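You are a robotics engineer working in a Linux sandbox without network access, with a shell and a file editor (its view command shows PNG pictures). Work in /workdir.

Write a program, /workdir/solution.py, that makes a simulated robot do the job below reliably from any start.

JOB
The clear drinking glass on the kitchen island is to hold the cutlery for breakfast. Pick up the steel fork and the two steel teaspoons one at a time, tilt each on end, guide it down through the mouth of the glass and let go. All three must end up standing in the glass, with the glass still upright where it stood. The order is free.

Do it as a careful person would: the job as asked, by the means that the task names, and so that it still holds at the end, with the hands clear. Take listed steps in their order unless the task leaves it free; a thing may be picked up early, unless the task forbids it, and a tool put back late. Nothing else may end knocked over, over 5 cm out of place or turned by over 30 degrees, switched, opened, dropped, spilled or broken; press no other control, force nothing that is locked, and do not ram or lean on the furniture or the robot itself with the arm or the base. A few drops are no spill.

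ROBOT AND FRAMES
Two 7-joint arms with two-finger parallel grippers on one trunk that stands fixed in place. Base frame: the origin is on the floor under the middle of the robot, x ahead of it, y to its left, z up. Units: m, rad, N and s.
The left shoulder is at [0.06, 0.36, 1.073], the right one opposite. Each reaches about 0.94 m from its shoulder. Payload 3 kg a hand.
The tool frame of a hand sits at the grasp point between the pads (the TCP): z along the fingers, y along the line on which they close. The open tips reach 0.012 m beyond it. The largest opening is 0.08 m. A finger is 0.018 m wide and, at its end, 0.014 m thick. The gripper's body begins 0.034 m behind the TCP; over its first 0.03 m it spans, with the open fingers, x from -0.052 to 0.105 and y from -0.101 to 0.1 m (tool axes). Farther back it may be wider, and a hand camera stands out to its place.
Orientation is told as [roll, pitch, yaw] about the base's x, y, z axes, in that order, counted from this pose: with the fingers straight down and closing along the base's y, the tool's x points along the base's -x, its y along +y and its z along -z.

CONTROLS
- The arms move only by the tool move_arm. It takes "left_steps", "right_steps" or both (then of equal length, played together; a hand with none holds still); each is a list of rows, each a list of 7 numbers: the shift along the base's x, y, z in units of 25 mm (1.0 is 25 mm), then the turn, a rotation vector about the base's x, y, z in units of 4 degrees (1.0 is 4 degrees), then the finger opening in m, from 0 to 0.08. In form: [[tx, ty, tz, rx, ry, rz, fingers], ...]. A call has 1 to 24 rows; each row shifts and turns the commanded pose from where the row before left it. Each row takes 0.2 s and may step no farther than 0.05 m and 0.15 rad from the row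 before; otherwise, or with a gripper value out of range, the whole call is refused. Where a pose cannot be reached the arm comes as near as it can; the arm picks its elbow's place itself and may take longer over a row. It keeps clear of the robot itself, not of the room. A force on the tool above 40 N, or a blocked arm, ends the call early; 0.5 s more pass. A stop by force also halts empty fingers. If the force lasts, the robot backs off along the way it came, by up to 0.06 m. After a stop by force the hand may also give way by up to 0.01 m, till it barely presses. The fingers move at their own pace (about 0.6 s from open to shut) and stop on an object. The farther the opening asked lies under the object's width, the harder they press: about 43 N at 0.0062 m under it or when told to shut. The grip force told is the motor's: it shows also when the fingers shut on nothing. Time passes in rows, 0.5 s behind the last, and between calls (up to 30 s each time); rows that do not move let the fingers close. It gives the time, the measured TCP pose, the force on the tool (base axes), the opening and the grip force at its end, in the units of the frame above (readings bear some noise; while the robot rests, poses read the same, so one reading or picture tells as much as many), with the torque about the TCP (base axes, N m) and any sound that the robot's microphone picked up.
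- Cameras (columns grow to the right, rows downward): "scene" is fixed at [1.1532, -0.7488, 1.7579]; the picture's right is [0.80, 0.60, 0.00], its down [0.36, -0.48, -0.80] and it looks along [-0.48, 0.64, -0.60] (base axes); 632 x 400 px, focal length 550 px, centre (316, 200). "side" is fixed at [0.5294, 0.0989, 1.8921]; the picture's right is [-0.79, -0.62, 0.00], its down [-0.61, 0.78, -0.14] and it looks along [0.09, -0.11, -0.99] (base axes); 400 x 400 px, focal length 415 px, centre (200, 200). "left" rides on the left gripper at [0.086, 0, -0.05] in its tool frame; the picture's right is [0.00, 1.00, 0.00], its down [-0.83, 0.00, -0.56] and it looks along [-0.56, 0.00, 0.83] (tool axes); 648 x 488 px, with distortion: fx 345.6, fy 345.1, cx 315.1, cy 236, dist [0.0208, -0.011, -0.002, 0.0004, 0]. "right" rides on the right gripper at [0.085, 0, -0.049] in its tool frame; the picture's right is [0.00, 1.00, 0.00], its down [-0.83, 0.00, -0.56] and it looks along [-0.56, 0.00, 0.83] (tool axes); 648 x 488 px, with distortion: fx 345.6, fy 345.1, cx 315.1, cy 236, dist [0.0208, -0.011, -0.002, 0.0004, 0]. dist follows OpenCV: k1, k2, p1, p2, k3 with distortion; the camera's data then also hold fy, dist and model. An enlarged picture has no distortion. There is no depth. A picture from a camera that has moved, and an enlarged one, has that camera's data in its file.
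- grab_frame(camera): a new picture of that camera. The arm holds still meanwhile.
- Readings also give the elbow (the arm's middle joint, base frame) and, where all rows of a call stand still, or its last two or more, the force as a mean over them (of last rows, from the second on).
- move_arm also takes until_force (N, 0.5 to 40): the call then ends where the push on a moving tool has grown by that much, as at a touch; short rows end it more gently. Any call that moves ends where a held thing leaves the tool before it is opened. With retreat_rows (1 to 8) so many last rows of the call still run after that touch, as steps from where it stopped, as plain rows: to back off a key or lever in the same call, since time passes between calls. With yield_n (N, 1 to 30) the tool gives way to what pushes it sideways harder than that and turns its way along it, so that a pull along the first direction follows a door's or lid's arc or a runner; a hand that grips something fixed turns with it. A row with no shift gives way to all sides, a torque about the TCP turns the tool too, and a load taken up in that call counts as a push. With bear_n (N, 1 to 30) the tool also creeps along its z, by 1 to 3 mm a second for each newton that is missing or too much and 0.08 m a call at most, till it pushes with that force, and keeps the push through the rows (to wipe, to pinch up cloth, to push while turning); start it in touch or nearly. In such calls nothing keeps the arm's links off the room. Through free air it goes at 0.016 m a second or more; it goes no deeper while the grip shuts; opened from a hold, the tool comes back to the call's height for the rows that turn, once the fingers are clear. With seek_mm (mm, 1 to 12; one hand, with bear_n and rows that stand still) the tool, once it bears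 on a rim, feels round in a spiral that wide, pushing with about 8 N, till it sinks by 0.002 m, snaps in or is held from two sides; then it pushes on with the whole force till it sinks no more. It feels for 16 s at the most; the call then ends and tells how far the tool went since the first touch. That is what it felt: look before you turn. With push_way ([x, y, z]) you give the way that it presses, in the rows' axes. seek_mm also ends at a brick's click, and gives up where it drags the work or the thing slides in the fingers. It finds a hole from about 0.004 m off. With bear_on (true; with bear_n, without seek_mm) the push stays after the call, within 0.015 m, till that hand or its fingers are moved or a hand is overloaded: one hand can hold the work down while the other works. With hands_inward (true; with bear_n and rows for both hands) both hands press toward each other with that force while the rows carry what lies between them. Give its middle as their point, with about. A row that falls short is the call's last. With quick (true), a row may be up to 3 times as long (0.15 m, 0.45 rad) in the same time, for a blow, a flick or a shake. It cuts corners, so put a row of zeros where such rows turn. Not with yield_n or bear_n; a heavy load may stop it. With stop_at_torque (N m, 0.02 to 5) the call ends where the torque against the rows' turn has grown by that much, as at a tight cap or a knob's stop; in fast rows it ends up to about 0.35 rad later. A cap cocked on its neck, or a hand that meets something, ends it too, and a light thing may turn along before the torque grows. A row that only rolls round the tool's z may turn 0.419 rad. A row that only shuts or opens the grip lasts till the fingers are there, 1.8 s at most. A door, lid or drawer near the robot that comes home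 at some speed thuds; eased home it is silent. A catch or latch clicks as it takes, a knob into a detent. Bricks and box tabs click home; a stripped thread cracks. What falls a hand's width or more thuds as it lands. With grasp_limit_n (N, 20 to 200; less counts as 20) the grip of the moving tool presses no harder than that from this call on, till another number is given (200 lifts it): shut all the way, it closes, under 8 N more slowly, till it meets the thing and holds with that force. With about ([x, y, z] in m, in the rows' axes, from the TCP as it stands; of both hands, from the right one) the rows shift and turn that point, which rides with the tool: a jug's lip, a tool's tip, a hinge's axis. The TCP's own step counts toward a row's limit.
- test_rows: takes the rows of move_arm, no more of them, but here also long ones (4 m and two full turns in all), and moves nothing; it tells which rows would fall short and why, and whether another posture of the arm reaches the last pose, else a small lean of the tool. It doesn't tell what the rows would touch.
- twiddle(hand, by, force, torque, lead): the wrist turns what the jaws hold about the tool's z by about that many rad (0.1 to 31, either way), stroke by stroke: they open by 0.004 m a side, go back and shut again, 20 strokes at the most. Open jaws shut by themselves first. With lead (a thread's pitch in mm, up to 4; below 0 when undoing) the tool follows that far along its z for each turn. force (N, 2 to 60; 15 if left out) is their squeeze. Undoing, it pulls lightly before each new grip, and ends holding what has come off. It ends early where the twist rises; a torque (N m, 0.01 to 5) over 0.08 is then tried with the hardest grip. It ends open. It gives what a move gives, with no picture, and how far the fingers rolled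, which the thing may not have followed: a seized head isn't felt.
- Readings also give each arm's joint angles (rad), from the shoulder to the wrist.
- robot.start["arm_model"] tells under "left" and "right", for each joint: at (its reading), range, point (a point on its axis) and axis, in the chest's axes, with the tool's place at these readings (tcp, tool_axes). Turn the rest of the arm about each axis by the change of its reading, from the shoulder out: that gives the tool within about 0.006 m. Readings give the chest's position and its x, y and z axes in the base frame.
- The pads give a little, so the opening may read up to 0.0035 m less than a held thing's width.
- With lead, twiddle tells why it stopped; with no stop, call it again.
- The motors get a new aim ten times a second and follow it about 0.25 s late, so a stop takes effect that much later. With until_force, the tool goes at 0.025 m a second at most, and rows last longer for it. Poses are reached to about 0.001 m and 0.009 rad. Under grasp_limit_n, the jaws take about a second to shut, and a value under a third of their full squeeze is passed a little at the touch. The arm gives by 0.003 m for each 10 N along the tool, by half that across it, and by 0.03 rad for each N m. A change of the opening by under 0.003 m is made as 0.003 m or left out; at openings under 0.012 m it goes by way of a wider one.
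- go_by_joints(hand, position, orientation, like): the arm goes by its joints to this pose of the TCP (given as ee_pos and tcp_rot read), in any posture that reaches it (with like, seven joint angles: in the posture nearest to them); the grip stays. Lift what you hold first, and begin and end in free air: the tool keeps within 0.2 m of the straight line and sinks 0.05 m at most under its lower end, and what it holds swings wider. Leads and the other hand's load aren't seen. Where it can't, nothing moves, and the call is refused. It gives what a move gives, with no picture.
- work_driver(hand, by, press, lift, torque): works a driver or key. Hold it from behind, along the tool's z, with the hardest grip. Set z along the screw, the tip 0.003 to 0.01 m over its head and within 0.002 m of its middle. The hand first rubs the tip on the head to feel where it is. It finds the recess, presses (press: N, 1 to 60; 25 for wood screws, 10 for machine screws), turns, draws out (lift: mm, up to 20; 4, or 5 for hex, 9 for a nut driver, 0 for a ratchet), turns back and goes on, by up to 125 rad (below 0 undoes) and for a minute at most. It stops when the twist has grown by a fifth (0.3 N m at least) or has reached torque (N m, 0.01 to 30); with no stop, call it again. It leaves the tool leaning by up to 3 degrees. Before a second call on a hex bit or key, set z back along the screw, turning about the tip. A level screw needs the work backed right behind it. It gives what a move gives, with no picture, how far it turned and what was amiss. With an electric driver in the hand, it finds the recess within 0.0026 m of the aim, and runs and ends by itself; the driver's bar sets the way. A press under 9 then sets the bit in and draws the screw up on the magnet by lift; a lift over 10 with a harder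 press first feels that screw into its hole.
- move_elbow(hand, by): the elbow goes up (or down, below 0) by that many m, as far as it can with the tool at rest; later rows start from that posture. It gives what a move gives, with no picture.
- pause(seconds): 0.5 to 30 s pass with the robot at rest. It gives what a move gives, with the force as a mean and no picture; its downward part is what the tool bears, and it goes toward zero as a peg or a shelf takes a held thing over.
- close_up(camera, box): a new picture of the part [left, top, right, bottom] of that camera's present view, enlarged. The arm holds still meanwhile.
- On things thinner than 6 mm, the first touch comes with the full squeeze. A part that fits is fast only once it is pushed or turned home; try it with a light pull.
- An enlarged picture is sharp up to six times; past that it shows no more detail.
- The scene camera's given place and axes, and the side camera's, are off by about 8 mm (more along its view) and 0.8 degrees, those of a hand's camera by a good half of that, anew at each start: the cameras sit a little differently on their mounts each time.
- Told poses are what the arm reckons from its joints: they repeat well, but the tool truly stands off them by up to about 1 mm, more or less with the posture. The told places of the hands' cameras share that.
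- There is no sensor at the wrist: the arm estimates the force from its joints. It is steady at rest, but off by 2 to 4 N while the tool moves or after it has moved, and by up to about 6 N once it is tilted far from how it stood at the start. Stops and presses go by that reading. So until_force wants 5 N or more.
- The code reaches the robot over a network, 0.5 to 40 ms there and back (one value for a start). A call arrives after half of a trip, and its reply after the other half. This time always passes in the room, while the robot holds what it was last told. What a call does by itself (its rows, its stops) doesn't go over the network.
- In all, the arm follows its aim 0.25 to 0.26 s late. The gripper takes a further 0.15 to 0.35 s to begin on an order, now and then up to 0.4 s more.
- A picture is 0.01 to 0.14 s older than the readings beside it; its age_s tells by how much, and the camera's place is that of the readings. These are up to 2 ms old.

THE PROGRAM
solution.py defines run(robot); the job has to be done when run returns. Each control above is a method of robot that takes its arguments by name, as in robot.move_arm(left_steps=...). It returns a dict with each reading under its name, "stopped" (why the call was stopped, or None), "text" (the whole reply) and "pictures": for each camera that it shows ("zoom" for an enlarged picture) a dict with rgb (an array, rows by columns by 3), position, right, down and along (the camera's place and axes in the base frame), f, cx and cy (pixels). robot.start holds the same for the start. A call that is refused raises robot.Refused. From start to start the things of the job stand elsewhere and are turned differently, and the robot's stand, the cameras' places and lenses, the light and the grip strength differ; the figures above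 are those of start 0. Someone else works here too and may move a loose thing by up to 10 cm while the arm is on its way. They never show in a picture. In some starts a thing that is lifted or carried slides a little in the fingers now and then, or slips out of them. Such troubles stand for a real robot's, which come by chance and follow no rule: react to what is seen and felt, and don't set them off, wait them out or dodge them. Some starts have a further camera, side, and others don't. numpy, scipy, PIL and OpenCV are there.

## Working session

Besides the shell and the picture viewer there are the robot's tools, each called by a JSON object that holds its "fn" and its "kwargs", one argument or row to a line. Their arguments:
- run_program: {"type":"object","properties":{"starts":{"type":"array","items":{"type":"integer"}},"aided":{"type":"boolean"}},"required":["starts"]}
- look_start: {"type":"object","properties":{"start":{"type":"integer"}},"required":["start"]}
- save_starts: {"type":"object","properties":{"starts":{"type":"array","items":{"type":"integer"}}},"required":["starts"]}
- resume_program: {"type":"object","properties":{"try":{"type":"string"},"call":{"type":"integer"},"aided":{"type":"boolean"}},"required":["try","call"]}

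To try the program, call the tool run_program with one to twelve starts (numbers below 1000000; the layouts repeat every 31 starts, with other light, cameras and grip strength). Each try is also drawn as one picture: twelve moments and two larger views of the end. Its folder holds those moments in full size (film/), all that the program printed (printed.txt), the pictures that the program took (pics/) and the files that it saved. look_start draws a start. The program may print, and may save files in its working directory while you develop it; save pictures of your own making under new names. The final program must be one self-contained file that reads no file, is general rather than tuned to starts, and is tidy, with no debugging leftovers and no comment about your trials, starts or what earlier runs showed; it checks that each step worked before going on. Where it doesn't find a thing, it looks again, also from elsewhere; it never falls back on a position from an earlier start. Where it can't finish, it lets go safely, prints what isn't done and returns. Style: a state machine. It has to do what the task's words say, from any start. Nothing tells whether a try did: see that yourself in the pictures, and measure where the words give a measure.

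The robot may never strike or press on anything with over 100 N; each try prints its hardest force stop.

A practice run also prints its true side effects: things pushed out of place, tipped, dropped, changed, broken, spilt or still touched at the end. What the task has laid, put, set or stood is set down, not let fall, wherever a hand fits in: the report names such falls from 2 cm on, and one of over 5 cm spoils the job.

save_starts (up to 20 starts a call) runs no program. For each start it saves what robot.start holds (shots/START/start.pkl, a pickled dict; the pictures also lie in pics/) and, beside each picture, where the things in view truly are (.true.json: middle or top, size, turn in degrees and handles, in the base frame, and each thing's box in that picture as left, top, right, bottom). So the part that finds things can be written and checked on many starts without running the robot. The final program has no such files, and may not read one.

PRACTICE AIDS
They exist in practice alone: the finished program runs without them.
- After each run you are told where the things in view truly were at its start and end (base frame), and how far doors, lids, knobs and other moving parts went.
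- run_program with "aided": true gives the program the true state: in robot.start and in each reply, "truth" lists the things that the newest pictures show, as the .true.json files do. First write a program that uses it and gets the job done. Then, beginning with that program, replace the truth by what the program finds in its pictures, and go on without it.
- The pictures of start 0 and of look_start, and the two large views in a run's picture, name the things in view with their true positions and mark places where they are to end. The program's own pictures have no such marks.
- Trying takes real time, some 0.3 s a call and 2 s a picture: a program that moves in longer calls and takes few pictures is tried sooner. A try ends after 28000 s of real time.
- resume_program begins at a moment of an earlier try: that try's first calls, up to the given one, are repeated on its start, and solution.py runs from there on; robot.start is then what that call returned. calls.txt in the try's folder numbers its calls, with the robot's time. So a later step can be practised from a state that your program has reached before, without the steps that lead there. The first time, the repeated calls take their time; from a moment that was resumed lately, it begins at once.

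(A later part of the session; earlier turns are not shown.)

```bash
cd /workdir && cat src/c_vision.py
```

```text
# ------------------------------------------------------------------------------------ vision

# In the tool frame with the jaws shut (mm): the outline of a finger's dark pad as the camera
# sees it, and corners around the whole finger.
PAD_OUTLINE = np.array([(8.2, 2, 11.8), (8.2, 9.5, 11.8), (9.5, 8.8, -3.1), (-7.5, 7.6, -4.2), (-7.5, 3, -4.2)]) * MM
FARTHEST = 1.05     # from the base: nothing beyond is looked for
FINGER_CORNERS = np.array([(x, y, z) for x in (-12, 12) for y, z in ((-4, 13), (17, 13), (-4, -40), (40, -40))]) * MM


class View:
    """A hand camera's picture without its distortion, its edges, and where it was taken."""

    def __init__(self, picture, frame, gap, offset=(0, 0, 0, 0)):
        self.frame, self.gap = frame, gap
        self.axes = np.column_stack([picture[name] for name in ("right", "down", "along")])
        self.position = picture["position"] + self.axes @ offset[:3]
        self.axes = self.axes @ turn(UP, offset[3])
        self.focal = np.array([picture["f"], picture.get("fy", picture["f"])])
        self.centre = np.array([picture["cx"], picture["cy"]])
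        lens = np.eye(3)
        lens[[0, 1], [0, 1]], lens[:2, 2] = self.focal, self.centre
        maps = cv2.initUndistortRectifyMap(lens, np.array(picture.get("dist", [0.0] * 5)), None, lens,
                                           picture["rgb"].shape[1::-1], cv2.CV_32FC1)
        rgb = cv2.remap(picture["rgb"].astype(np.float32), *maps, cv2.INTER_CUBIC, borderMode=cv2.BORDER_REPLICATE)
        self.tone = cv2.GaussianBlur(np.log(np.maximum(rgb, 0) + 20), (0, 0), 0.7)
        self.brightness = self.tone.mean(-1)

        # Edges are kept as the cosine and sine of twice their normal's angle, scaled by their strength.
        across, down = (cv2.Scharr(self.tone, -1, *order) / 32 for order in ((1, 0), (0, 1)))
        energy = (across ** 2 + down ** 2).mean(-1)
        floor = 10 * np.percentile(energy, 25) + 0.015 ** 2
        sharp = sum((part - cv2.GaussianBlur(part, (0, 0), 1.5)) ** 2 for part in (across, down)).mean(-1)
        self.busy = cv2.GaussianBlur(sharp / (sharp + floor), (0, 0), 0.8)
        self.edges = np.dstack([(across ** 2 - down ** 2).mean(-1), (2 * across * down).mean(-1)])
        self.edges *= 1.5 / (energy + cv2.GaussianBlur(energy, (0, 0), 2) + floor)[..., None]
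        self.blurred = {}

        self.unhidden = np.ones_like(energy)
        for side in (1, -1):
            corners = self.project(self.from_tool((FINGER_CORNERS + [0, gap / 2, 0]) * [1, side, 1]))
            cv2.fillConvexPoly(self.unhidden, cv2.convexHull(corners.astype(np.int32)), 0)

    def from_tool(self, points):
        return self.frame[0] + points @ self.frame[1].T

    def local(self, points):
        return (points - self.position) @ self.axes

    def pixels(self, local):
        return self.centre + self.focal * local[..., :2] / np.maximum(local[..., 2:], 5 * MM)

    def project(self, points):
        return self.pixels(self.local(points))

    def agreement(self, strokes, blur):
        """How well lines of pixels run along the edges: a value and a length for each point."""
        if blur not in self.blurred:
            self.blurred[blur] = cv2.GaussianBlur(self.edges, (0, 0), blur)
        edges = sample(self.blurred[blur], strokes)
        across, down = np.moveaxis(np.gradient(strokes, axis=-2), -1, 0)
        square = across ** 2 + down ** 2 + 1e-9
        return (edges[..., 0] * (down ** 2 - across ** 2) - edges[..., 1] * 2 * across * down) / square, np.sqrt(square)


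def sample(image, pixels):
    """The image's values at any array of pixel places; zero outside it."""
    flat = np.clip(pixels.reshape(-1, pixels.shape[-2], 2), -9, 9999).astype(np.float32)
    values = [cv2.remap(image, part, None, cv2.INTER_LINEAR) for part in np.split(flat, range(30000, len(flat), 30000))]
    return np.concatenate(values).reshape(pixels.shape[:-1] + image.shape[2:])


def search(score, span, count, coarsest):
    """The values within plus or minus span that score best, found from coarse to fine, and their score."""
    random = np.random.default_rng(0)
    guesses = random.uniform(-1, 1, (count, len(span)))
    guesses[0] = 0
    for stage in range(12):
        scores = score(guesses * span, max(0.7, round(coarsest * 0.75 ** stage, 1)))
        order = np.argsort(-scores)
        best = guesses[order[:max(6, count // 80 * (12 - stage) // 12)]]
        first, second, third = best[random.integers(len(best), size=(3, count // 8))]
        stray = 0.12 * 0.72 ** stage * random.normal(size=first.shape)
        stray += 0.5 * (second - third) * random.integers(2, size=(len(first), 1))
        guesses = np.vstack([best, np.clip(first + stray, -1, 1)])
    return best[0] * span, scores[order[0]]


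def find_camera_offset(view):
    """How the camera truly sits off its told place (along its axes, and rolled), from where its fingers show."""
    corners = PAD_OUTLINE + [0, view.gap / 2, 0]
    lines = np.linspace(corners[:-1], corners[1:], 12, axis=1)[:, 1:-1]
    points = view.local(view.from_tool(np.concatenate([lines, lines[:, ::-1] * [1, -1, 1]])))

    def score(offsets, blur):
        strokes = view.pixels((points - offsets[:, None, None, :3]) @ turn(UP, offsets[:, None, 3]))
        run = np.gradient(strokes, axis=-2)
        length = np.linalg.norm(run, axis=-1)
        outward = 1.5 * blur * run[..., ::-1] * [1, -1] / length[..., None]
        contrast = sample(view.brightness, strokes + outward) - sample(view.brightness, strokes - outward)
        return np.average(np.tanh(2 * contrast), (1, 2), length)

    offset, quality = search(score, np.array([13 * MM, 13 * MM, 20 * MM, 1.5 * DEG]), 10000, 6)
    return offset * (quality > 0.45)


def piece_strokes(view, outline, origins, axes):
    """For each pose of a piece, its outline in the picture."""
    return view.pixels(view.local(origins)[:, None] + outline @ (view.axes.T @ axes).transpose(0, 2, 1))


def piece_score(view, outline, origins, axes, blur, on_worktop):
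    """How well each pose's outline runs along edges and, for a lying piece, how bare it is around it."""
    strokes = piece_strokes(view, outline, origins, axes)
    values, lengths = view.agreement(strokes, blur)
    run = np.gradient(strokes, axis=1) / lengths[..., None]
    outward = (2.5 + blur) * run[..., ::-1] * [1, -1]
    values += (1 if on_worktop else 0.5) * (sample(view.busy, strokes) - sample(view.busy, strokes + outward))
    weights = lengths * sample(view.unhidden, strokes)
    return (values * weights).sum(1) / np.maximum(weights.sum(1), 0.4 * lengths.sum(1))


def fit_lying(view, piece, posture, reach, count):
    """The piece in a posture, moved by up to reach to where it fits the view best, and how well it fits."""
    model = Piece.lying(piece.kind, piece.middle, piece.yaw, posture)
    outline = model.outline(view.position)
    pivot = np.r_[model.middle[:2], WORKTOP_HEIGHT]
    level = turn(UP, piece.yaw)

    def poses(values):
        turns = turn(UP, values[:, 2]) @ turn(level[:, 0], values[:, 3])
        return pivot + values[:, :2] @ level.T[:2] + turns @ (model.origin - pivot), turns @ model.axes

    rocks = piece.kind == "teaspoon" or posture % 2
    span = np.array([reach, reach, 5 * DEG + reach / 0.15, (20 if rocks else 2) * DEG])
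    coarsest = 0.15 * reach * view.focal[0] / np.linalg.norm(pivot - view.position)
    values, quality = search(lambda values, blur: piece_score(view, outline, *poses(values), blur, True),
                             span, count, np.clip(coarsest, 1.5, 6))
    origins, axes = poses(values[None])
    return Piece(piece.kind, origins[0], axes[0]), quality


def rim_score(view, feet, blur):
    """For each place of the glass, how well its rim runs along a thin dark line, and how much of it shows."""
    circle = direction(np.linspace(0, 2 * np.pi, 49))
    inner, rim, outer = (view.project(feet[:, None] + (RIM_RADIUS + off) * circle + GLASS_HEIGHT * UP)
                         for off in (-4.5 * MM, 0, 4.5 * MM))
    values, _ = view.agreement(rim, max(blur, 2.0))
    beside = np.minimum(sample(view.brightness, inner), sample(view.brightness, outer))
    values = values + 0.5 * np.tanh(4 * (beside - sample(view.brightness, rim)))
    seen = sample(view.unhidden, rim)
    return (values * seen).sum(1) / np.maximum(seen.sum(1), 0.7 * len(circle)), seen.mean(1)


def fit_glass(view, foot, reach, count):
    """The glass's foot moved by up to reach to where its rim fits the view best, and how well it fits there."""
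    def score(shifts, blur):
        return rim_score(view, foot + shifts, blur)[0] - 0.02 * (shifts[:, 2] / (4 * MM)) ** 2

    shift, quality = search(score, np.array([reach, reach, 6 * MM]), count, 4)
    return foot + shift, quality


def fit_held(view, held, twist):
    """The held piece, twisted about its handle, then moved to where it fits the view best, and how well."""
    spine = body_lines(held.kind, 2 * MM)[:2].mean(0)
    nearest = np.clip(np.linalg.norm(held.place(spine) - [0, 0, 6 * MM], axis=1).argmin(), 4, len(spine) - 5)
    pivot, ahead = held.place(spine[nearest]), held.axes @ (spine[nearest + 4] - spine[nearest - 4])
    ahead = ahead * [1, 0, 1] / np.linalg.norm(ahead[::2])
    frame = np.array([ahead, Y_AXIS, np.cross(ahead, Y_AXIS)])

    def poses(values):
        turns = turn(frame[2], values[:, 5]) @ turn(Y_AXIS, values[:, 4]) @ turn(ahead, twist + values[:, 3])
        origins = apply(turns, held.origin - pivot + values[:, :1] * ahead) + pivot * [1, 0, 1]
        return origins + values[:, 1:3] @ frame[1:], turns @ held.axes

    outline = Piece(held.kind, *(part[0] for part in poses(np.zeros((1, 6))))).outline(CAMERA_PLACE)
    span = np.array([14 * MM, 2 * MM, 5 * MM, 22 * DEG, 18 * DEG, 3 * DEG])

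    def score(values, blur):
        origins, axes = poses(values)
        fit = piece_score(view, outline, view.from_tool(origins), view.frame[1] @ axes, blur, False)
        return fit - 0.02 * np.abs(values / span).sum(1)

    values, quality = search(score, span, 6000, 3)
    origins, axes = poses(values[None])
    return Piece(held.kind, origins[0], axes[0]), quality


def fit_standing(view, kind, glass, taken):
    """The azimuth, apart from those taken, towards which a piece in the glass best fits, and how well."""
    model = standing_piece(kind, glass, 0.0)
    whole = model.outline(model.place(UP))
    handle = np.roll(whole, len(whole) // 2, axis=0)
    handle = handle[handle[:, 0] < 15 * MM]
    rim = GLASS_HEIGHT * UP + GLASS_INSIDE[1] * X_AXIS
    contact = (glass + rim - model.origin) @ model.axes

    def score(values, blur):
        azimuth, swing, tilt, roll, slide = values.T
        axes = turn(UP, azimuth + swing) @ model.axes @ turn(Y_AXIS, tilt + 5 * DEG) @ turn(X_AXIS, roll)
        origins = turn(UP, azimuth) @ rim - apply(axes, contact + (slide[:, None] + 8 * MM) * X_AXIS)
        tips = origins + axes @ tip_point(kind)
        astray = np.maximum(0, np.linalg.norm(tips[:, :2], axis=1) - GLASS_INSIDE[0]) + np.maximum(0, tips[:, 2] - 35 * MM)
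        near = np.abs(wrap(azimuth[:, None] - np.array(taken))) < 13 * DEG
        fits = [piece_score(view, outline, glass + origins, axes, blur, False) for outline in (whole, handle)]
        return np.mean(fits, 0) - astray / (30 * MM) - near.any(1)

    values, quality = search(score, np.array([np.pi, 30 * DEG, 12 * DEG, 50 * DEG, 12 * MM]), 6000, 3)
    return values[0], quality


def grid_points():
    cells = np.moveaxis(np.indices(GRID_SHAPE), 0, -1)
    return np.dstack([GRID_CORNER + GRID_STEP * cells, np.full(GRID_SHAPE, WORKTOP_HEIGHT)])


def bare_region(view):
    """The smooth region of the picture that covers most of the worktop's map."""
    tone = cv2.GaussianBlur(view.tone, (0, 0), 1.5)
    slope = np.sqrt(sum((cv2.Scharr(tone, -1, *order) / 32) ** 2 for order in ((1, 0), (0, 1))).mean(-1))
    smooth = ndimage.binary_erosion((slope < 0.012) & (view.unhidden > 0), iterations=2)
    labels, _ = ndimage.label(smooth)
    rows, columns = np.moveaxis(view.project(grid_points())[::4, ::4, ::-1], -1, 0)
    votes = np.bincount(ndimage.map_coordinates(labels, [rows, columns], order=0).ravel(), minlength=2)
    return ndimage.binary_dilation(labels == 1 + votes[1:].argmax(), iterations=4).astype(np.float32)


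def disc(radius):
    cells = 2 * int(radius / GRID_STEP) + 1
    return cv2.getStructuringElement(cv2.MORPH_ELLIPSE, (cells, cells))


def peaks(scores, spacing, count):
    """The cells of the highest local maxima of a map, best first."""
    cells = np.argwhere((scores == ndimage.maximum_filter(scores, spacing)) & (scores > 0))
    return [tuple(cell) for cell in cells[np.argsort(-scores[tuple(cells.T)])[:count]]]


def mean_over_views(views, images, points):
    """The mean of what the views show at points in the room, and how many of them see each point."""
    pixels = [view.project(points) for view in views]
    seen = [sample(view.unhidden, at) for view, at in zip(views, pixels)]
    total = sum(sample(image, at) * weight for image, at, weight in zip(images, pixels, seen))
    return total / np.maximum(sum(seen), 1), sum(seen)


def piece_filters(kind, yaw, posture):
    """Filters for the worktop's map that average over a piece's shape and over two bands around it."""
    piece = Piece.lying(kind, (0, 0), yaw, posture)
    corners = piece.place(piece.outline(piece.middle + UP))[:, 1::-1] / GRID_STEP + 64
    shape = cv2.fillPoly(np.ones((129, 129), np.uint8), [np.round(16 * corners).astype(np.int32)], 0, shift=4)
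    distance = cv2.distanceTransform(shape, cv2.DIST_L2, 5) * GRID_STEP
    masks = distance == 0, np.abs(distance - 8.5 * MM) < 4 * MM, np.abs(distance - 19 * MM) < 4 * MM
    return [(mask / mask.sum()).astype(np.float32) for mask in masks]


def piece_candidates(views, bare, top):
    """Rough places of what looks like cutlery with bare worktop around it, each with its likeness."""
    points = grid_points()
    busy, _ = mean_over_views(views, [view.busy for view in views], points + 7 * MM * UP)
    busy = (busy * cv2.erode(top, disc(6 * MM))).astype(np.float32)
    taken = (top > bare).astype(np.float32)
    for kind, posture in product(WANTED, (0, 1, 3)):
        if posture not in POSTURES[kind]:
            continue
        best, best_yaw = np.zeros(GRID_SHAPE, np.float32), np.zeros(GRID_SHAPE)
        for yaw in np.arange(0, 360, 6) * DEG:
            inside, near, far = piece_filters(kind, yaw, posture)
            scores = cv2.filter2D(busy, -1, inside - near) - 0.4 * cv2.filter2D(taken, -1, far)
            best_yaw[scores > best] = yaw
            best = np.maximum(best, scores)
        for cell in peaks(best, 15, WANTED[kind] + 5):
            if best[cell] > 0.18:
                yield Piece.lying(kind, points[cell], best_yaw[cell], posture), best[cell]


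def survey_pieces(views, scene, bare, top):
    """The pieces that lie on the worktop: the candidates that fit the nearest views best."""
    rated = []
    for guess, likeness in piece_candidates(views, bare, top):
        if np.linalg.norm(guess.middle[:2]) > FARTHEST or scene.is_mirage(guess):
            continue
        clear = [view for view in views if sample(view.unhidden, view.project(guess.points())).mean() > 0.7]
        clear.sort(key=lambda view: np.linalg.norm(view.position - guess.middle))
        fits = [fit_lying(view, guess, guess.posture, 12 * MM, 1200) for view in clear[:2]]
        quality = np.mean([quality for _, quality in fits] or [0])
        if quality > 0.45:
            rated.append((quality + likeness, fits[0][0]))

    # A teaspoon fits part of a fork, so the fork is favoured. One more than is unaccounted for must be plain to see.
    pieces = []
    for rating, piece in sorted(rated, key=lambda entry: -entry[0] - 0.1 * (entry[1].kind == "fork")):
        lying = sum(other.kind == piece.kind for other in pieces)
        surplus = lying + sum(kind == piece.kind for kind, _ in scene.standing) >= WANTED[piece.kind]
        in_glass = scene.glass is not None and np.linalg.norm(piece.middle - scene.glass) < GLASS_INSIDE[0]
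        if (lying < WANTED[piece.kind] and rating > (1.0 if surplus else 0.8) and not in_glass
                and all(shared_part(piece, other) < 0.5 for other in pieces)):
            pieces.append(piece)
    return pieces


def shared_part(first, second):
    """How much of the shorter of two pieces lies on the other."""
    near = np.linalg.norm(first.points()[:, None, :2] - second.points()[:, :2], axis=-1) < 7 * MM
    return max(near.any(0).mean(), near.any(1).mean())


def survey_glass(views, top):
    """The foot of the glass, or None."""
    feet = grid_points()[::2, ::2]
    scores, seen = np.array([rim_score(view, feet.reshape(-1, 3), 2.0) for view in views]).transpose(1, 0, 2)
    scores = ndimage.maximum_filter((scores * seen).reshape(-1, *feet.shape[:2]), (1, 3, 3))
    scores = ndimage.uniform_filter(scores.sum(0) / np.maximum(seen.sum(0), 1.3).reshape(feet.shape[:2]))
    cell = np.unravel_index(np.argmax(scores * top[::2, ::2]), scores.shape)
    if scores[cell] < 0.36:
        return None
    foot, _ = max((fit_glass(view, feet[cell], 12 * MM, 800) for view in views), key=lambda fit: fit[1])
    return foot


def survey_clutter(views, regions, blocked):
    """Points over the blocked cells of the map at which no view sees through to the bare worktop."""
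    columns = grid_points()[::8, ::8][blocked[::8, ::8]]
    points = columns + np.arange(15, 80, 20)[:, None, None] * MM * UP
    through, seen = mean_over_views(views, regions, points)
    return points[np.logical_and.accumulate((through * seen < 0.5) & (seen > 0.5))]


def survey_worktop(views, scene):
    """Maps the worktop and what lies on it into the scene; gives the foot of the glass, or None."""
    regions = [bare_region(view) for view in views]
    share, seen = mean_over_views(views, regions, grid_points())
    bare = (share * seen > 0.5).astype(np.uint8)
    if not bare.any():
        return None
    top = cv2.fillConvexPoly(np.zeros_like(bare), cv2.convexHull(cv2.findNonZero(bare)), 1)
    glass = survey_glass(views, top)
    scene.lying = survey_pieces(views, scene, bare, top)

    known = np.zeros_like(bare)
    things = [(point, 20 * MM) for piece in scene.lying for point in piece.points()]
    for point, radius in things + [(glass, GLASS_RADIUS + 20 * MM)] * (glass is not None):
        row, column = ((point[:2] - GRID_CORNER) / GRID_STEP).astype(int)
        cv2.circle(known, (column, row), int(radius / GRID_STEP), 1, -1)
    free = cv2.morphologyEx(bare | known & top, cv2.MORPH_CLOSE, disc(12 * MM))
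    scene.room = ndimage.distance_transform_edt(np.pad(free, 1))[1:-1, 1:-1] * GRID_STEP
    border = cv2.erode(top, disc(10 * MM)) & cv2.dilate(free, disc(24 * MM))
    scene.clutter = survey_clutter(views, regions, (border > free) & (seen > 0.5))
    return glass


def find_piece(view, piece):
    """The lying piece where and how it truly lies, near where it was thought to be, or None."""
    seen, quality = fit_lying(view, piece, piece.posture, 20 * MM, 3000)
    rivals = [fit_lying(view, seen, posture, 14 * MM, 1600)
              for posture in POSTURES[piece.kind] if posture != piece.posture]
    rival, rival_quality = max(rivals, key=lambda fit: fit[1])
    if max(quality, rival_quality) < 0.5:
        return None
    return rival if rival_quality > quality + 0.05 else seen


def find_glass(view, foot):
    """The foot of the glass, sought first close to where it was thought to be; or None."""
    for reach, count in ((25 * MM, 2400), (120 * MM, 16000)):
        seen, quality = fit_glass(view, foot, reach, count)
        if quality > 0.55:
            return fit_glass(view, seen * [1, 1, 0] + foot * UP, 8 * MM, 800)[0]
    return None


def glass_has_gone(view, foot):
    """Whether the view would show a good part of the rim, and doesn't."""
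    _, shown = rim_score(view, foot[None], 2.0)
    return shown[0] > 0.5 and fit_glass(view, foot, 6 * MM, 800)[1] < 0.25


def find_held(view, held):
    """The piece as it truly sits in the fingers, or None. One gripped by its faces has twisted."""
    was_flat = abs(held.axes[1, 2]) > 0.7
    twists = (0, -90, 90) if view.gap < 4 * MM and not was_flat else (0,)
    seen, quality = max((fit_held(view, held, twist * DEG) for twist in twists), key=lambda fit: fit[1])
    return seen if quality > 0.35 else None


def find_standing(view, kind, glass, most, expected):
    """The azimuths of up to so many pieces of a kind that show apart from each other in the glass."""
    azimuths = []
    while len(azimuths) < most:
        azimuth, quality = fit_standing(view, kind, glass, azimuths)
        if quality < (0.46 if expected and not azimuths else 0.56):
            break
        azimuths.append(azimuth)
    return azimuths
```

```bash
cd /workdir && cat src/a_geometry.py
```

```text
"""Stand a fork and two teaspoons in a drinking glass.

A piece is taken by its handle with the fingers leaning towards its head, so that the hand
camera sees all of it. It is tilted on end, lowered head first along the near wall of the glass
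and let go leaning slightly away from the hand; so the pieces come to rest against the far rim
and the near side stays free for the next. A piece that cannot be taken that way is first laid
over to a place where it can.

A tool pose is [x, y, z, heading, lean, roll]. At zero lean and roll the fingers point down and
the camera's side of the hand faces the heading; the lean swings the fingers towards the heading.
"""
from collections import Counter
from dataclasses import dataclass, replace
from functools import cache
from itertools import product

import cv2
import numpy as np
from scipy import ndimage
from scipy.spatial import KDTree
from scipy.spatial.transform import Rotation

MM = 0.001
DEG = np.pi / 180

WORKTOP_HEIGHT = 0.91       # of a kitchen island; the fingertips feel for it before each grip

GLASS_HEIGHT = 92 * MM
GLASS_RADIUS = 39 * MM
RIM_RADIUS = 38.6 * MM      # of the dark line that the rim shows as
GLASS_FLOOR = 12 * MM
GLASS_INSIDE = (32 * MM, 36 * MM)   # inner radius at the floor and at the rim

# Along each piece from the handle's end to the tip: place, half width, height when lying (mm).
PROFILES = {
    "teaspoon": np.array([
        (-69, 0, 2), (-68.5, 1.7, 2), (-67, 3.2, 2), (-64, 4.2, 2), (-45, 4.1, 2.3), (-30, 3.6, 5.3),
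        (-10, 2.8, 9.3), (10, 2.1, 12.6), (18, 1.9, 13), (24, 2.2, 12), (26, 4.5, 11.3), (28, 7.6, 11),
        (31, 10.3, 10.5), (37, 12.9, 10.5), (45, 13.8, 10.5), (53, 12.6, 10.5), (60, 9.9, 10.7),
        (65, 6.8, 11), (69, 3.4, 11), (69.5, 0, 11)]) * MM,
    "fork": np.array([
        (-97, 0, 2), (-96.5, 2.2, 2), (-95, 4.2, 2), (-92, 5.6, 2), (-72, 5.4, 2.5), (-55, 4.9, 4.8),
        (-30, 3.9, 8.3), (-5, 2.8, 11.3), (12, 2.3, 12.5), (19, 2.8, 12), (25, 5, 11),
        (32, 9, 9), (39, 11.4, 7), (48, 12.2, 4), (60, 11.8, 1.3), (68, 11.4, 1.8),
        (78, 11, 6), (88, 10.6, 13), (96.9, 10.2, 20), (97, 0, 20)]) * MM,
}
WANTED = {"teaspoon": 2, "fork": 1}
THICKNESS = 1.7 * MM
BALANCE_POINT = np.array([5, 0, 7]) * MM
# How a piece can lie, in quarter turns about its length: face up, face down, or on an edge.
POSTURES = {"teaspoon": (0, 2), "fork": (0, 2, 1, 3)}

PAD_HALF_WIDTH = 9 * MM
PAD_REACH = 12 * MM
FINGER_THICKNESS = 15 * MM

# The hand camera in the tool frame: its place, and as columns its right, down and along.
CAMERA_PLACE = np.array([86, 0, -50]) * MM
CAMERA_AXES = np.array([(0, 1, 0), (-0.827, 0, -0.562), (-0.562, 0, 0.827)]).T

# The map of the worktop: its first cell's x and y, a cell's size, and the number of cells.
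GRID_CORNER = np.array([0.42, -0.62])
GRID_STEP = 2 * MM
GRID_SHAPE = (380, 620)

# The hand without its fingers as boxes in the tool frame: lowest and highest corner (mm).
HAND_BOXES = np.array([
    [(-22, -104, -115), (22, 104, -34)],
    [(-32, -60, -115), (32, 60, -45)],
    [(-53, -20, -85), (-30, 20, -45)],
    [(74, -18, -87), (112, 18, -49)],
    [(30, -8, -102), (80, 8, -70)],
    [(-47, -47, -300), (47, 47, -110)],
    [(-80, -95, -158), (0, 95, -112)],
]) * MM


def wrap(angle):
    return (angle + np.pi) % (2 * np.pi) - np.pi


def direction(angle):
    return np.stack([np.cos(angle), np.sin(angle), np.zeros_like(angle)], -1)


def turn(axis, angle):
    """Rotation matrices about one unit axis by any array of angles."""
    cross = np.cross(np.eye(3), axis)
    angle = np.asarray(angle, float)[..., None, None]
    return np.eye(3) + np.sin(angle) * cross + (1 - np.cos(angle)) * (cross @ cross)


X_AXIS, Y_AXIS, UP = np.eye(3)


def apply(matrices, vectors):
    return (matrices @ np.asarray(vectors)[..., None])[..., 0]


def tool_axes(poses):
    poses = np.asarray(poses)
    return (turn(UP, poses[..., 3]) @ turn(X_AXIS, poses[..., 5]) @ turn(Y_AXIS, -poses[..., 4])
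            @ np.diag([1.0, -1.0, -1.0]))


def raised(poses, height):
    return poses + np.array([0, 0, height, 0, 0, 0])


def between(start, end, shift, angle):
    """Poses from start (left out) to end, no farther apart than shift and angle."""
    change = end - start
    count = max(1, int(np.ceil(max(np.linalg.norm(change[:3]) / shift,
                                   np.abs(change[3:]).sum() / angle))))
    return start + change * (np.arange(1, count + 1) / count)[:, None]


def densified(stops, shift=20 * MM, angle=0.1):
    return np.concatenate([between(a, b, shift, angle) for a, b in zip(stops, stops[1:])])


def half_width(kind, along):
    return np.interp(along, *PROFILES[kind].T[:2])


def spine_point(kind, along):
    """The middle between a piece's edges at places along it, in its own frame."""
    return np.stack([along, 0 * along, np.interp(along, *PROFILES[kind].T[::2])], -1)


def tip_point(kind):
    return spine_point(kind, PROFILES[kind][-1, 0])


@cache
def body_lines(kind, spacing):
    """Points along the right edge, the left edge and the underside of a piece, in its own frame."""
    places, widths, _ = PROFILES[kind].T
    way = np.r_[0, np.cumsum(np.hypot(np.diff(places), np.diff(widths)))]
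    along = np.interp(np.linspace(0, way[-1], int(way[-1] / spacing) + 1), way, places)
    spine, width = spine_point(kind, along), half_width(kind, along)[:, None]
    hollow = 0.7 * width * (along[:, None] > 24 * MM) * (kind == "teaspoon")
    return np.array([spine - width * Y_AXIS, spine + width * Y_AXIS, spine - np.maximum(hollow, THICKNESS) * UP])


@cache
def resting(kind, posture):
    """The axes of a piece that lies along x, rolled by so many quarter turns, and its balance point's height."""
    axes = turn(Y_AXIS, np.arange(-15, 15, 0.25) * DEG) @ turn(X_AXIS, posture * np.pi / 2)
    heights = ((BALANCE_POINT - body_lines(kind, 2 * MM).reshape(-1, 3)) @ axes[:, 2].T).max(0)
    return axes[heights.argmin()], heights.min()


@dataclass
class Piece:
    """A piece of cutlery; its x axis points to its head. Frame: the base's, or a hand's if held."""
    kind: str
    origin: np.ndarray
    axes: np.ndarray

    @staticmethod
    def lying(kind, spot, yaw, posture):
        axes, height = resting(kind, posture)
        axes = turn(UP, yaw) @ axes
        return Piece(kind, np.r_[spot[:2], WORKTOP_HEIGHT + height] - axes @ BALANCE_POINT, axes)

    @property
    def middle(self):
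        return self.place(BALANCE_POINT)

    @property
    def tip(self):
        return self.place(tip_point(self.kind))

    @property
    def yaw(self):
        return np.arctan2(self.axes[1, 0], self.axes[0, 0])

    @property
    def posture(self):
        return round(np.arctan2(*self.axes[2, 1:]) / (np.pi / 2)) % 4

    def place(self, points):
        return self.origin + points @ self.axes.T

    def points(self, spacing=6 * MM):
        return self.place(body_lines(self.kind, spacing).reshape(-1, 3))

    def offset_from(self, other):
        """How far the piece's spine is, at most, from that of another."""
        spine = spine_point(self.kind, PROFILES[self.kind][:, 0])
        return np.linalg.norm(self.place(spine) - other.place(spine), axis=1).max()

    def outline(self, eye):
        """The piece's outline as seen from a place, in its own frame."""
        lines = body_lines(self.kind, 2.5 * MM)
        leftward = (lines * np.cross(X_AXIS, lines[2] - (eye - self.origin) @ self.axes)).sum(-1)
        stations = np.arange(lines.shape[1])
        return np.concatenate([lines[leftward.argmax(0), stations], lines[leftward.argmin(0), stations][-2::-1]])

    def into(self, origin, axes):
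        return Piece(self.kind, (self.origin - origin) @ axes, axes.T @ self.axes)


def standing_piece(kind, glass, azimuth, lift=0.0):
    """A piece at rest in the glass: the tip at the wall, the handle on the rim opposite."""
    tip = tip_point(kind)
    rise = GLASS_HEIGHT - GLASS_FLOOR - 3 * MM - lift
    span = sum(GLASS_INSIDE) - 6 * MM
    along = tip[0] - np.hypot(rise, span)
    chord = tip - spine_point(kind, along)
    pitch = np.arctan2(rise, span) + np.arctan2(chord[2], chord[0])
    axes = turn(UP, azimuth + np.pi) @ turn(Y_AXIS, pitch)
    foot = (glass - (GLASS_INSIDE[0] - 2 * MM) * direction(azimuth)
            + (GLASS_FLOOR + 3 * MM + lift) * UP)
    return Piece(kind, foot - axes @ tip, axes)


def glass_points(glass):
    ring = GLASS_RADIUS * direction(np.arange(0, 360, 15) * DEG)
    return np.concatenate([glass + ring + height * UP
                           for height in np.linspace(15 * MM, GLASS_HEIGHT, 5)])


def finger_boxes(opening):
    half = opening / 2
    boxes = []
    for near, far, thickness in ((-6 * MM, PAD_REACH, FINGER_THICKNESS), (-34 * MM, -6 * MM, 26 * MM)):
        boxes.append([(-PAD_HALF_WIDTH, half, near), (PAD_HALF_WIDTH, half + thickness, far)])
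        boxes.append([(-PAD_HALF_WIDTH, -half - thickness, near), (PAD_HALF_WIDTH, -half, far)])
    return np.array(boxes)


def tool_boxes(opening, held=None):
    """Boxes in the tool frame around the hand, its fingers and the piece it holds."""
    boxes = [HAND_BOXES, finger_boxes(opening)]
    if held is not None:
        points = held.points().reshape(3, -1, 3).transpose(1, 0, 2)
        boxes.append([(part.min((0, 1)), part.max((0, 1))) for part in np.array_split(points, 6)])
    return np.concatenate(boxes)


def box_clearance(poses, boxes, points):
    """For each pose, the least distance between boxes on the tool and points in the room."""
    clearance = np.full(len(poses), 1.0)
    if len(points):
        local = ((points - poses[:, None, :3]) @ tool_axes(poses)).astype(np.float32)
        for low, high in boxes.astype(np.float32):
            outside = np.maximum(np.maximum(low - local, local - high), 0)
            clearance = np.minimum(clearance, np.sqrt((outside ** 2).sum(-1).min(-1)))
    return clearance


def lowest_point(poses, boxes):
    """For each pose, the height of the lowest corner of boxes on the tool."""
    upward = tool_axes(poses)[:, None, 2, :]
    return poses[:, 2] + np.minimum(upward * boxes[:, 0], upward * boxes[:, 1]).sum(-1).min(-1)


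class Kinematics:
    """One arm's joint model, worked for many poses at once."""

    def __init__(self, model, chest, chest_axes):
        self.rest = np.array(model["at"])
        self.low, self.high = np.array(model["range"]).T
        self.pivots = chest + np.array(model["point"]) @ chest_axes
        self.axes = np.array(model["axis"]) @ chest_axes
        self.axes /= np.linalg.norm(self.axes, axis=1, keepdims=True)
        self.tcp = chest + np.array(model["tcp"]) @ chest_axes
        self.tool = (np.array(model["tool_axes"]) @ chest_axes).T
        self.shoulder = self.pivots[0]
        self.full_reach = (np.linalg.norm(self.pivots[3] - self.shoulder)
                           + np.linalg.norm(self.pivots[5] - self.pivots[3]))

    def forward(self, joints):
        """TCP, tool axes, and a point on and the direction of each joint's axis."""
        rotation = np.broadcast_to(np.eye(3), (len(joints), 3, 3))
        offset = np.zeros((len(joints), 3))
        pivots, axes = [], []
        for pivot, axis, angle in zip(self.pivots, self.axes, (joints - self.rest).T):
            pivots.append(rotation @ pivot + offset)
            axes.append(rotation @ axis)
            rotation = rotation @ turn(axis, angle)
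            offset = pivots[-1] - rotation @ pivot
        return rotation @ self.tcp + offset, rotation @ self.tool, np.stack(pivots, 1), np.stack(axes, 1)

    def bearing(self, points):
        offset = points[..., :2] - self.shoulder[:2]
        return np.arctan2(offset[..., 1], offset[..., 0])

    def wrist_angle(self, poses):
        """The last joint's angle that the poses' headings ask for, roughly."""
        return np.sign(self.axes[6, 2]) * (poses[..., 3] - np.pi - self.bearing(poses))

    def unwound(self, poses):
        """The poses with whole turns added to their headings so as to suit the last joint."""
        poses = np.array(poses)
        excess = self.wrist_angle(poses) - (self.low[6] + self.high[6]) / 2
        poses[..., 3] -= np.sign(self.axes[6, 2]) * (excess - wrap(excess))
        return poses

    def stretch(self, poses):
        """The least distance from shoulder to wrist at which each pose can be had."""
        forward = tool_axes(poses)[:, :, 2]
        wrist = (self.pivots[5] - self.tcp) @ self.tool
        offset = poses[:, :3] + wrist[2] * forward - self.shoulder
        along = (offset * forward).sum(-1)
        across = np.linalg.norm(offset - along[:, None] * forward, axis=-1)
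        return np.hypot(along, across - np.hypot(*wrist[:2]))

    def solve(self, poses):
        """Joint angles for the poses, from an elbow-up posture, and the distance left over."""
        joints = np.tile([0, 0.3, 0, 1.7, 0, 1.4, 0], (len(poses), 1)).astype(float)
        joints[:, 0] = np.sign(self.axes[0, 2]) * self.bearing(poses)
        joints[:, 6] = self.wrist_angle(poses)
        goal = tool_axes(poses)
        for _ in range(30):
            joints = np.clip(joints, self.low + 0.1, self.high - 0.1)
            tcp, tool, pivots, axes = self.forward(joints)
            twist = 0.5 * np.cross(tool, goal, axis=1).sum(-1)
            error = np.concatenate([poses[:, :3] - tcp, 0.3 * twist], -1)
            jacobian = np.concatenate([np.cross(axes, tcp[:, None] - pivots), 0.3 * axes], -1)
            room = np.minimum(joints - self.low, self.high - joints)
            weighted = jacobian * np.clip((room - 0.08) / 0.3, 0.02, 1)[..., None]
            normal = jacobian.transpose(0, 2, 1) @ weighted + 2e-4 * np.eye(6)
            step = apply(weighted, np.linalg.solve(normal, error[..., None])[..., 0])
            joints = joints + step * np.minimum(1, 0.3 / (np.abs(step).max(-1, keepdims=True) + 1e-9))
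        return joints, np.linalg.norm(error, axis=-1)

    def strain(self, poses, obstacles):
        """A cost for each pose: 0 if easy, about 1 at the arm's limits, infinite if not to be had."""
        cost = np.full(len(poses), np.inf)
        near = self.stretch(poses) < self.full_reach
        if near.any():
            joints, miss = self.solve(poses[near])
            _, _, pivots, axes = self.forward(joints)
            slack = self.full_reach - np.linalg.norm(pivots[:, 5] - self.shoulder, axis=-1)
            room = np.minimum(joints - self.low, self.high - joints).min(-1)
            clear = link_clearance(pivots, axes, obstacles)
            able = (miss < 1 * MM) & (slack > 5 * MM) & (clear > 10 * MM)
            cost[near] = np.where(able, np.exp(-(slack - 5 * MM) / (15 * MM)) + np.exp(-(room - 0.1) / 0.15)
                                  + np.exp(-(clear - 10 * MM) / (15 * MM)), np.inf)
        return cost


def link_clearance(pivots, axes, obstacles):
    """The least distance of the wrist and forearm from the worktop and from points in the room."""
    elbow, wrist, across = pivots[:, 3], pivots[:, 5], axes[:, 5]
    centres = np.stack([wrist, wrist + 0.06 * across, wrist - 0.06 * across]
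                       + [wrist + part * (elbow - wrist) for part in (0.25, 0.5, 0.75, 1)], 1)
    distance = centres[..., 2].min(-1) - WORKTOP_HEIGHT
    if len(obstacles):
        gaps = np.linalg.norm(centres[:, :, None] - obstacles[::3], axis=-1)
        distance = np.minimum(distance, gaps.min((1, 2)))
    return distance - 0.065
```

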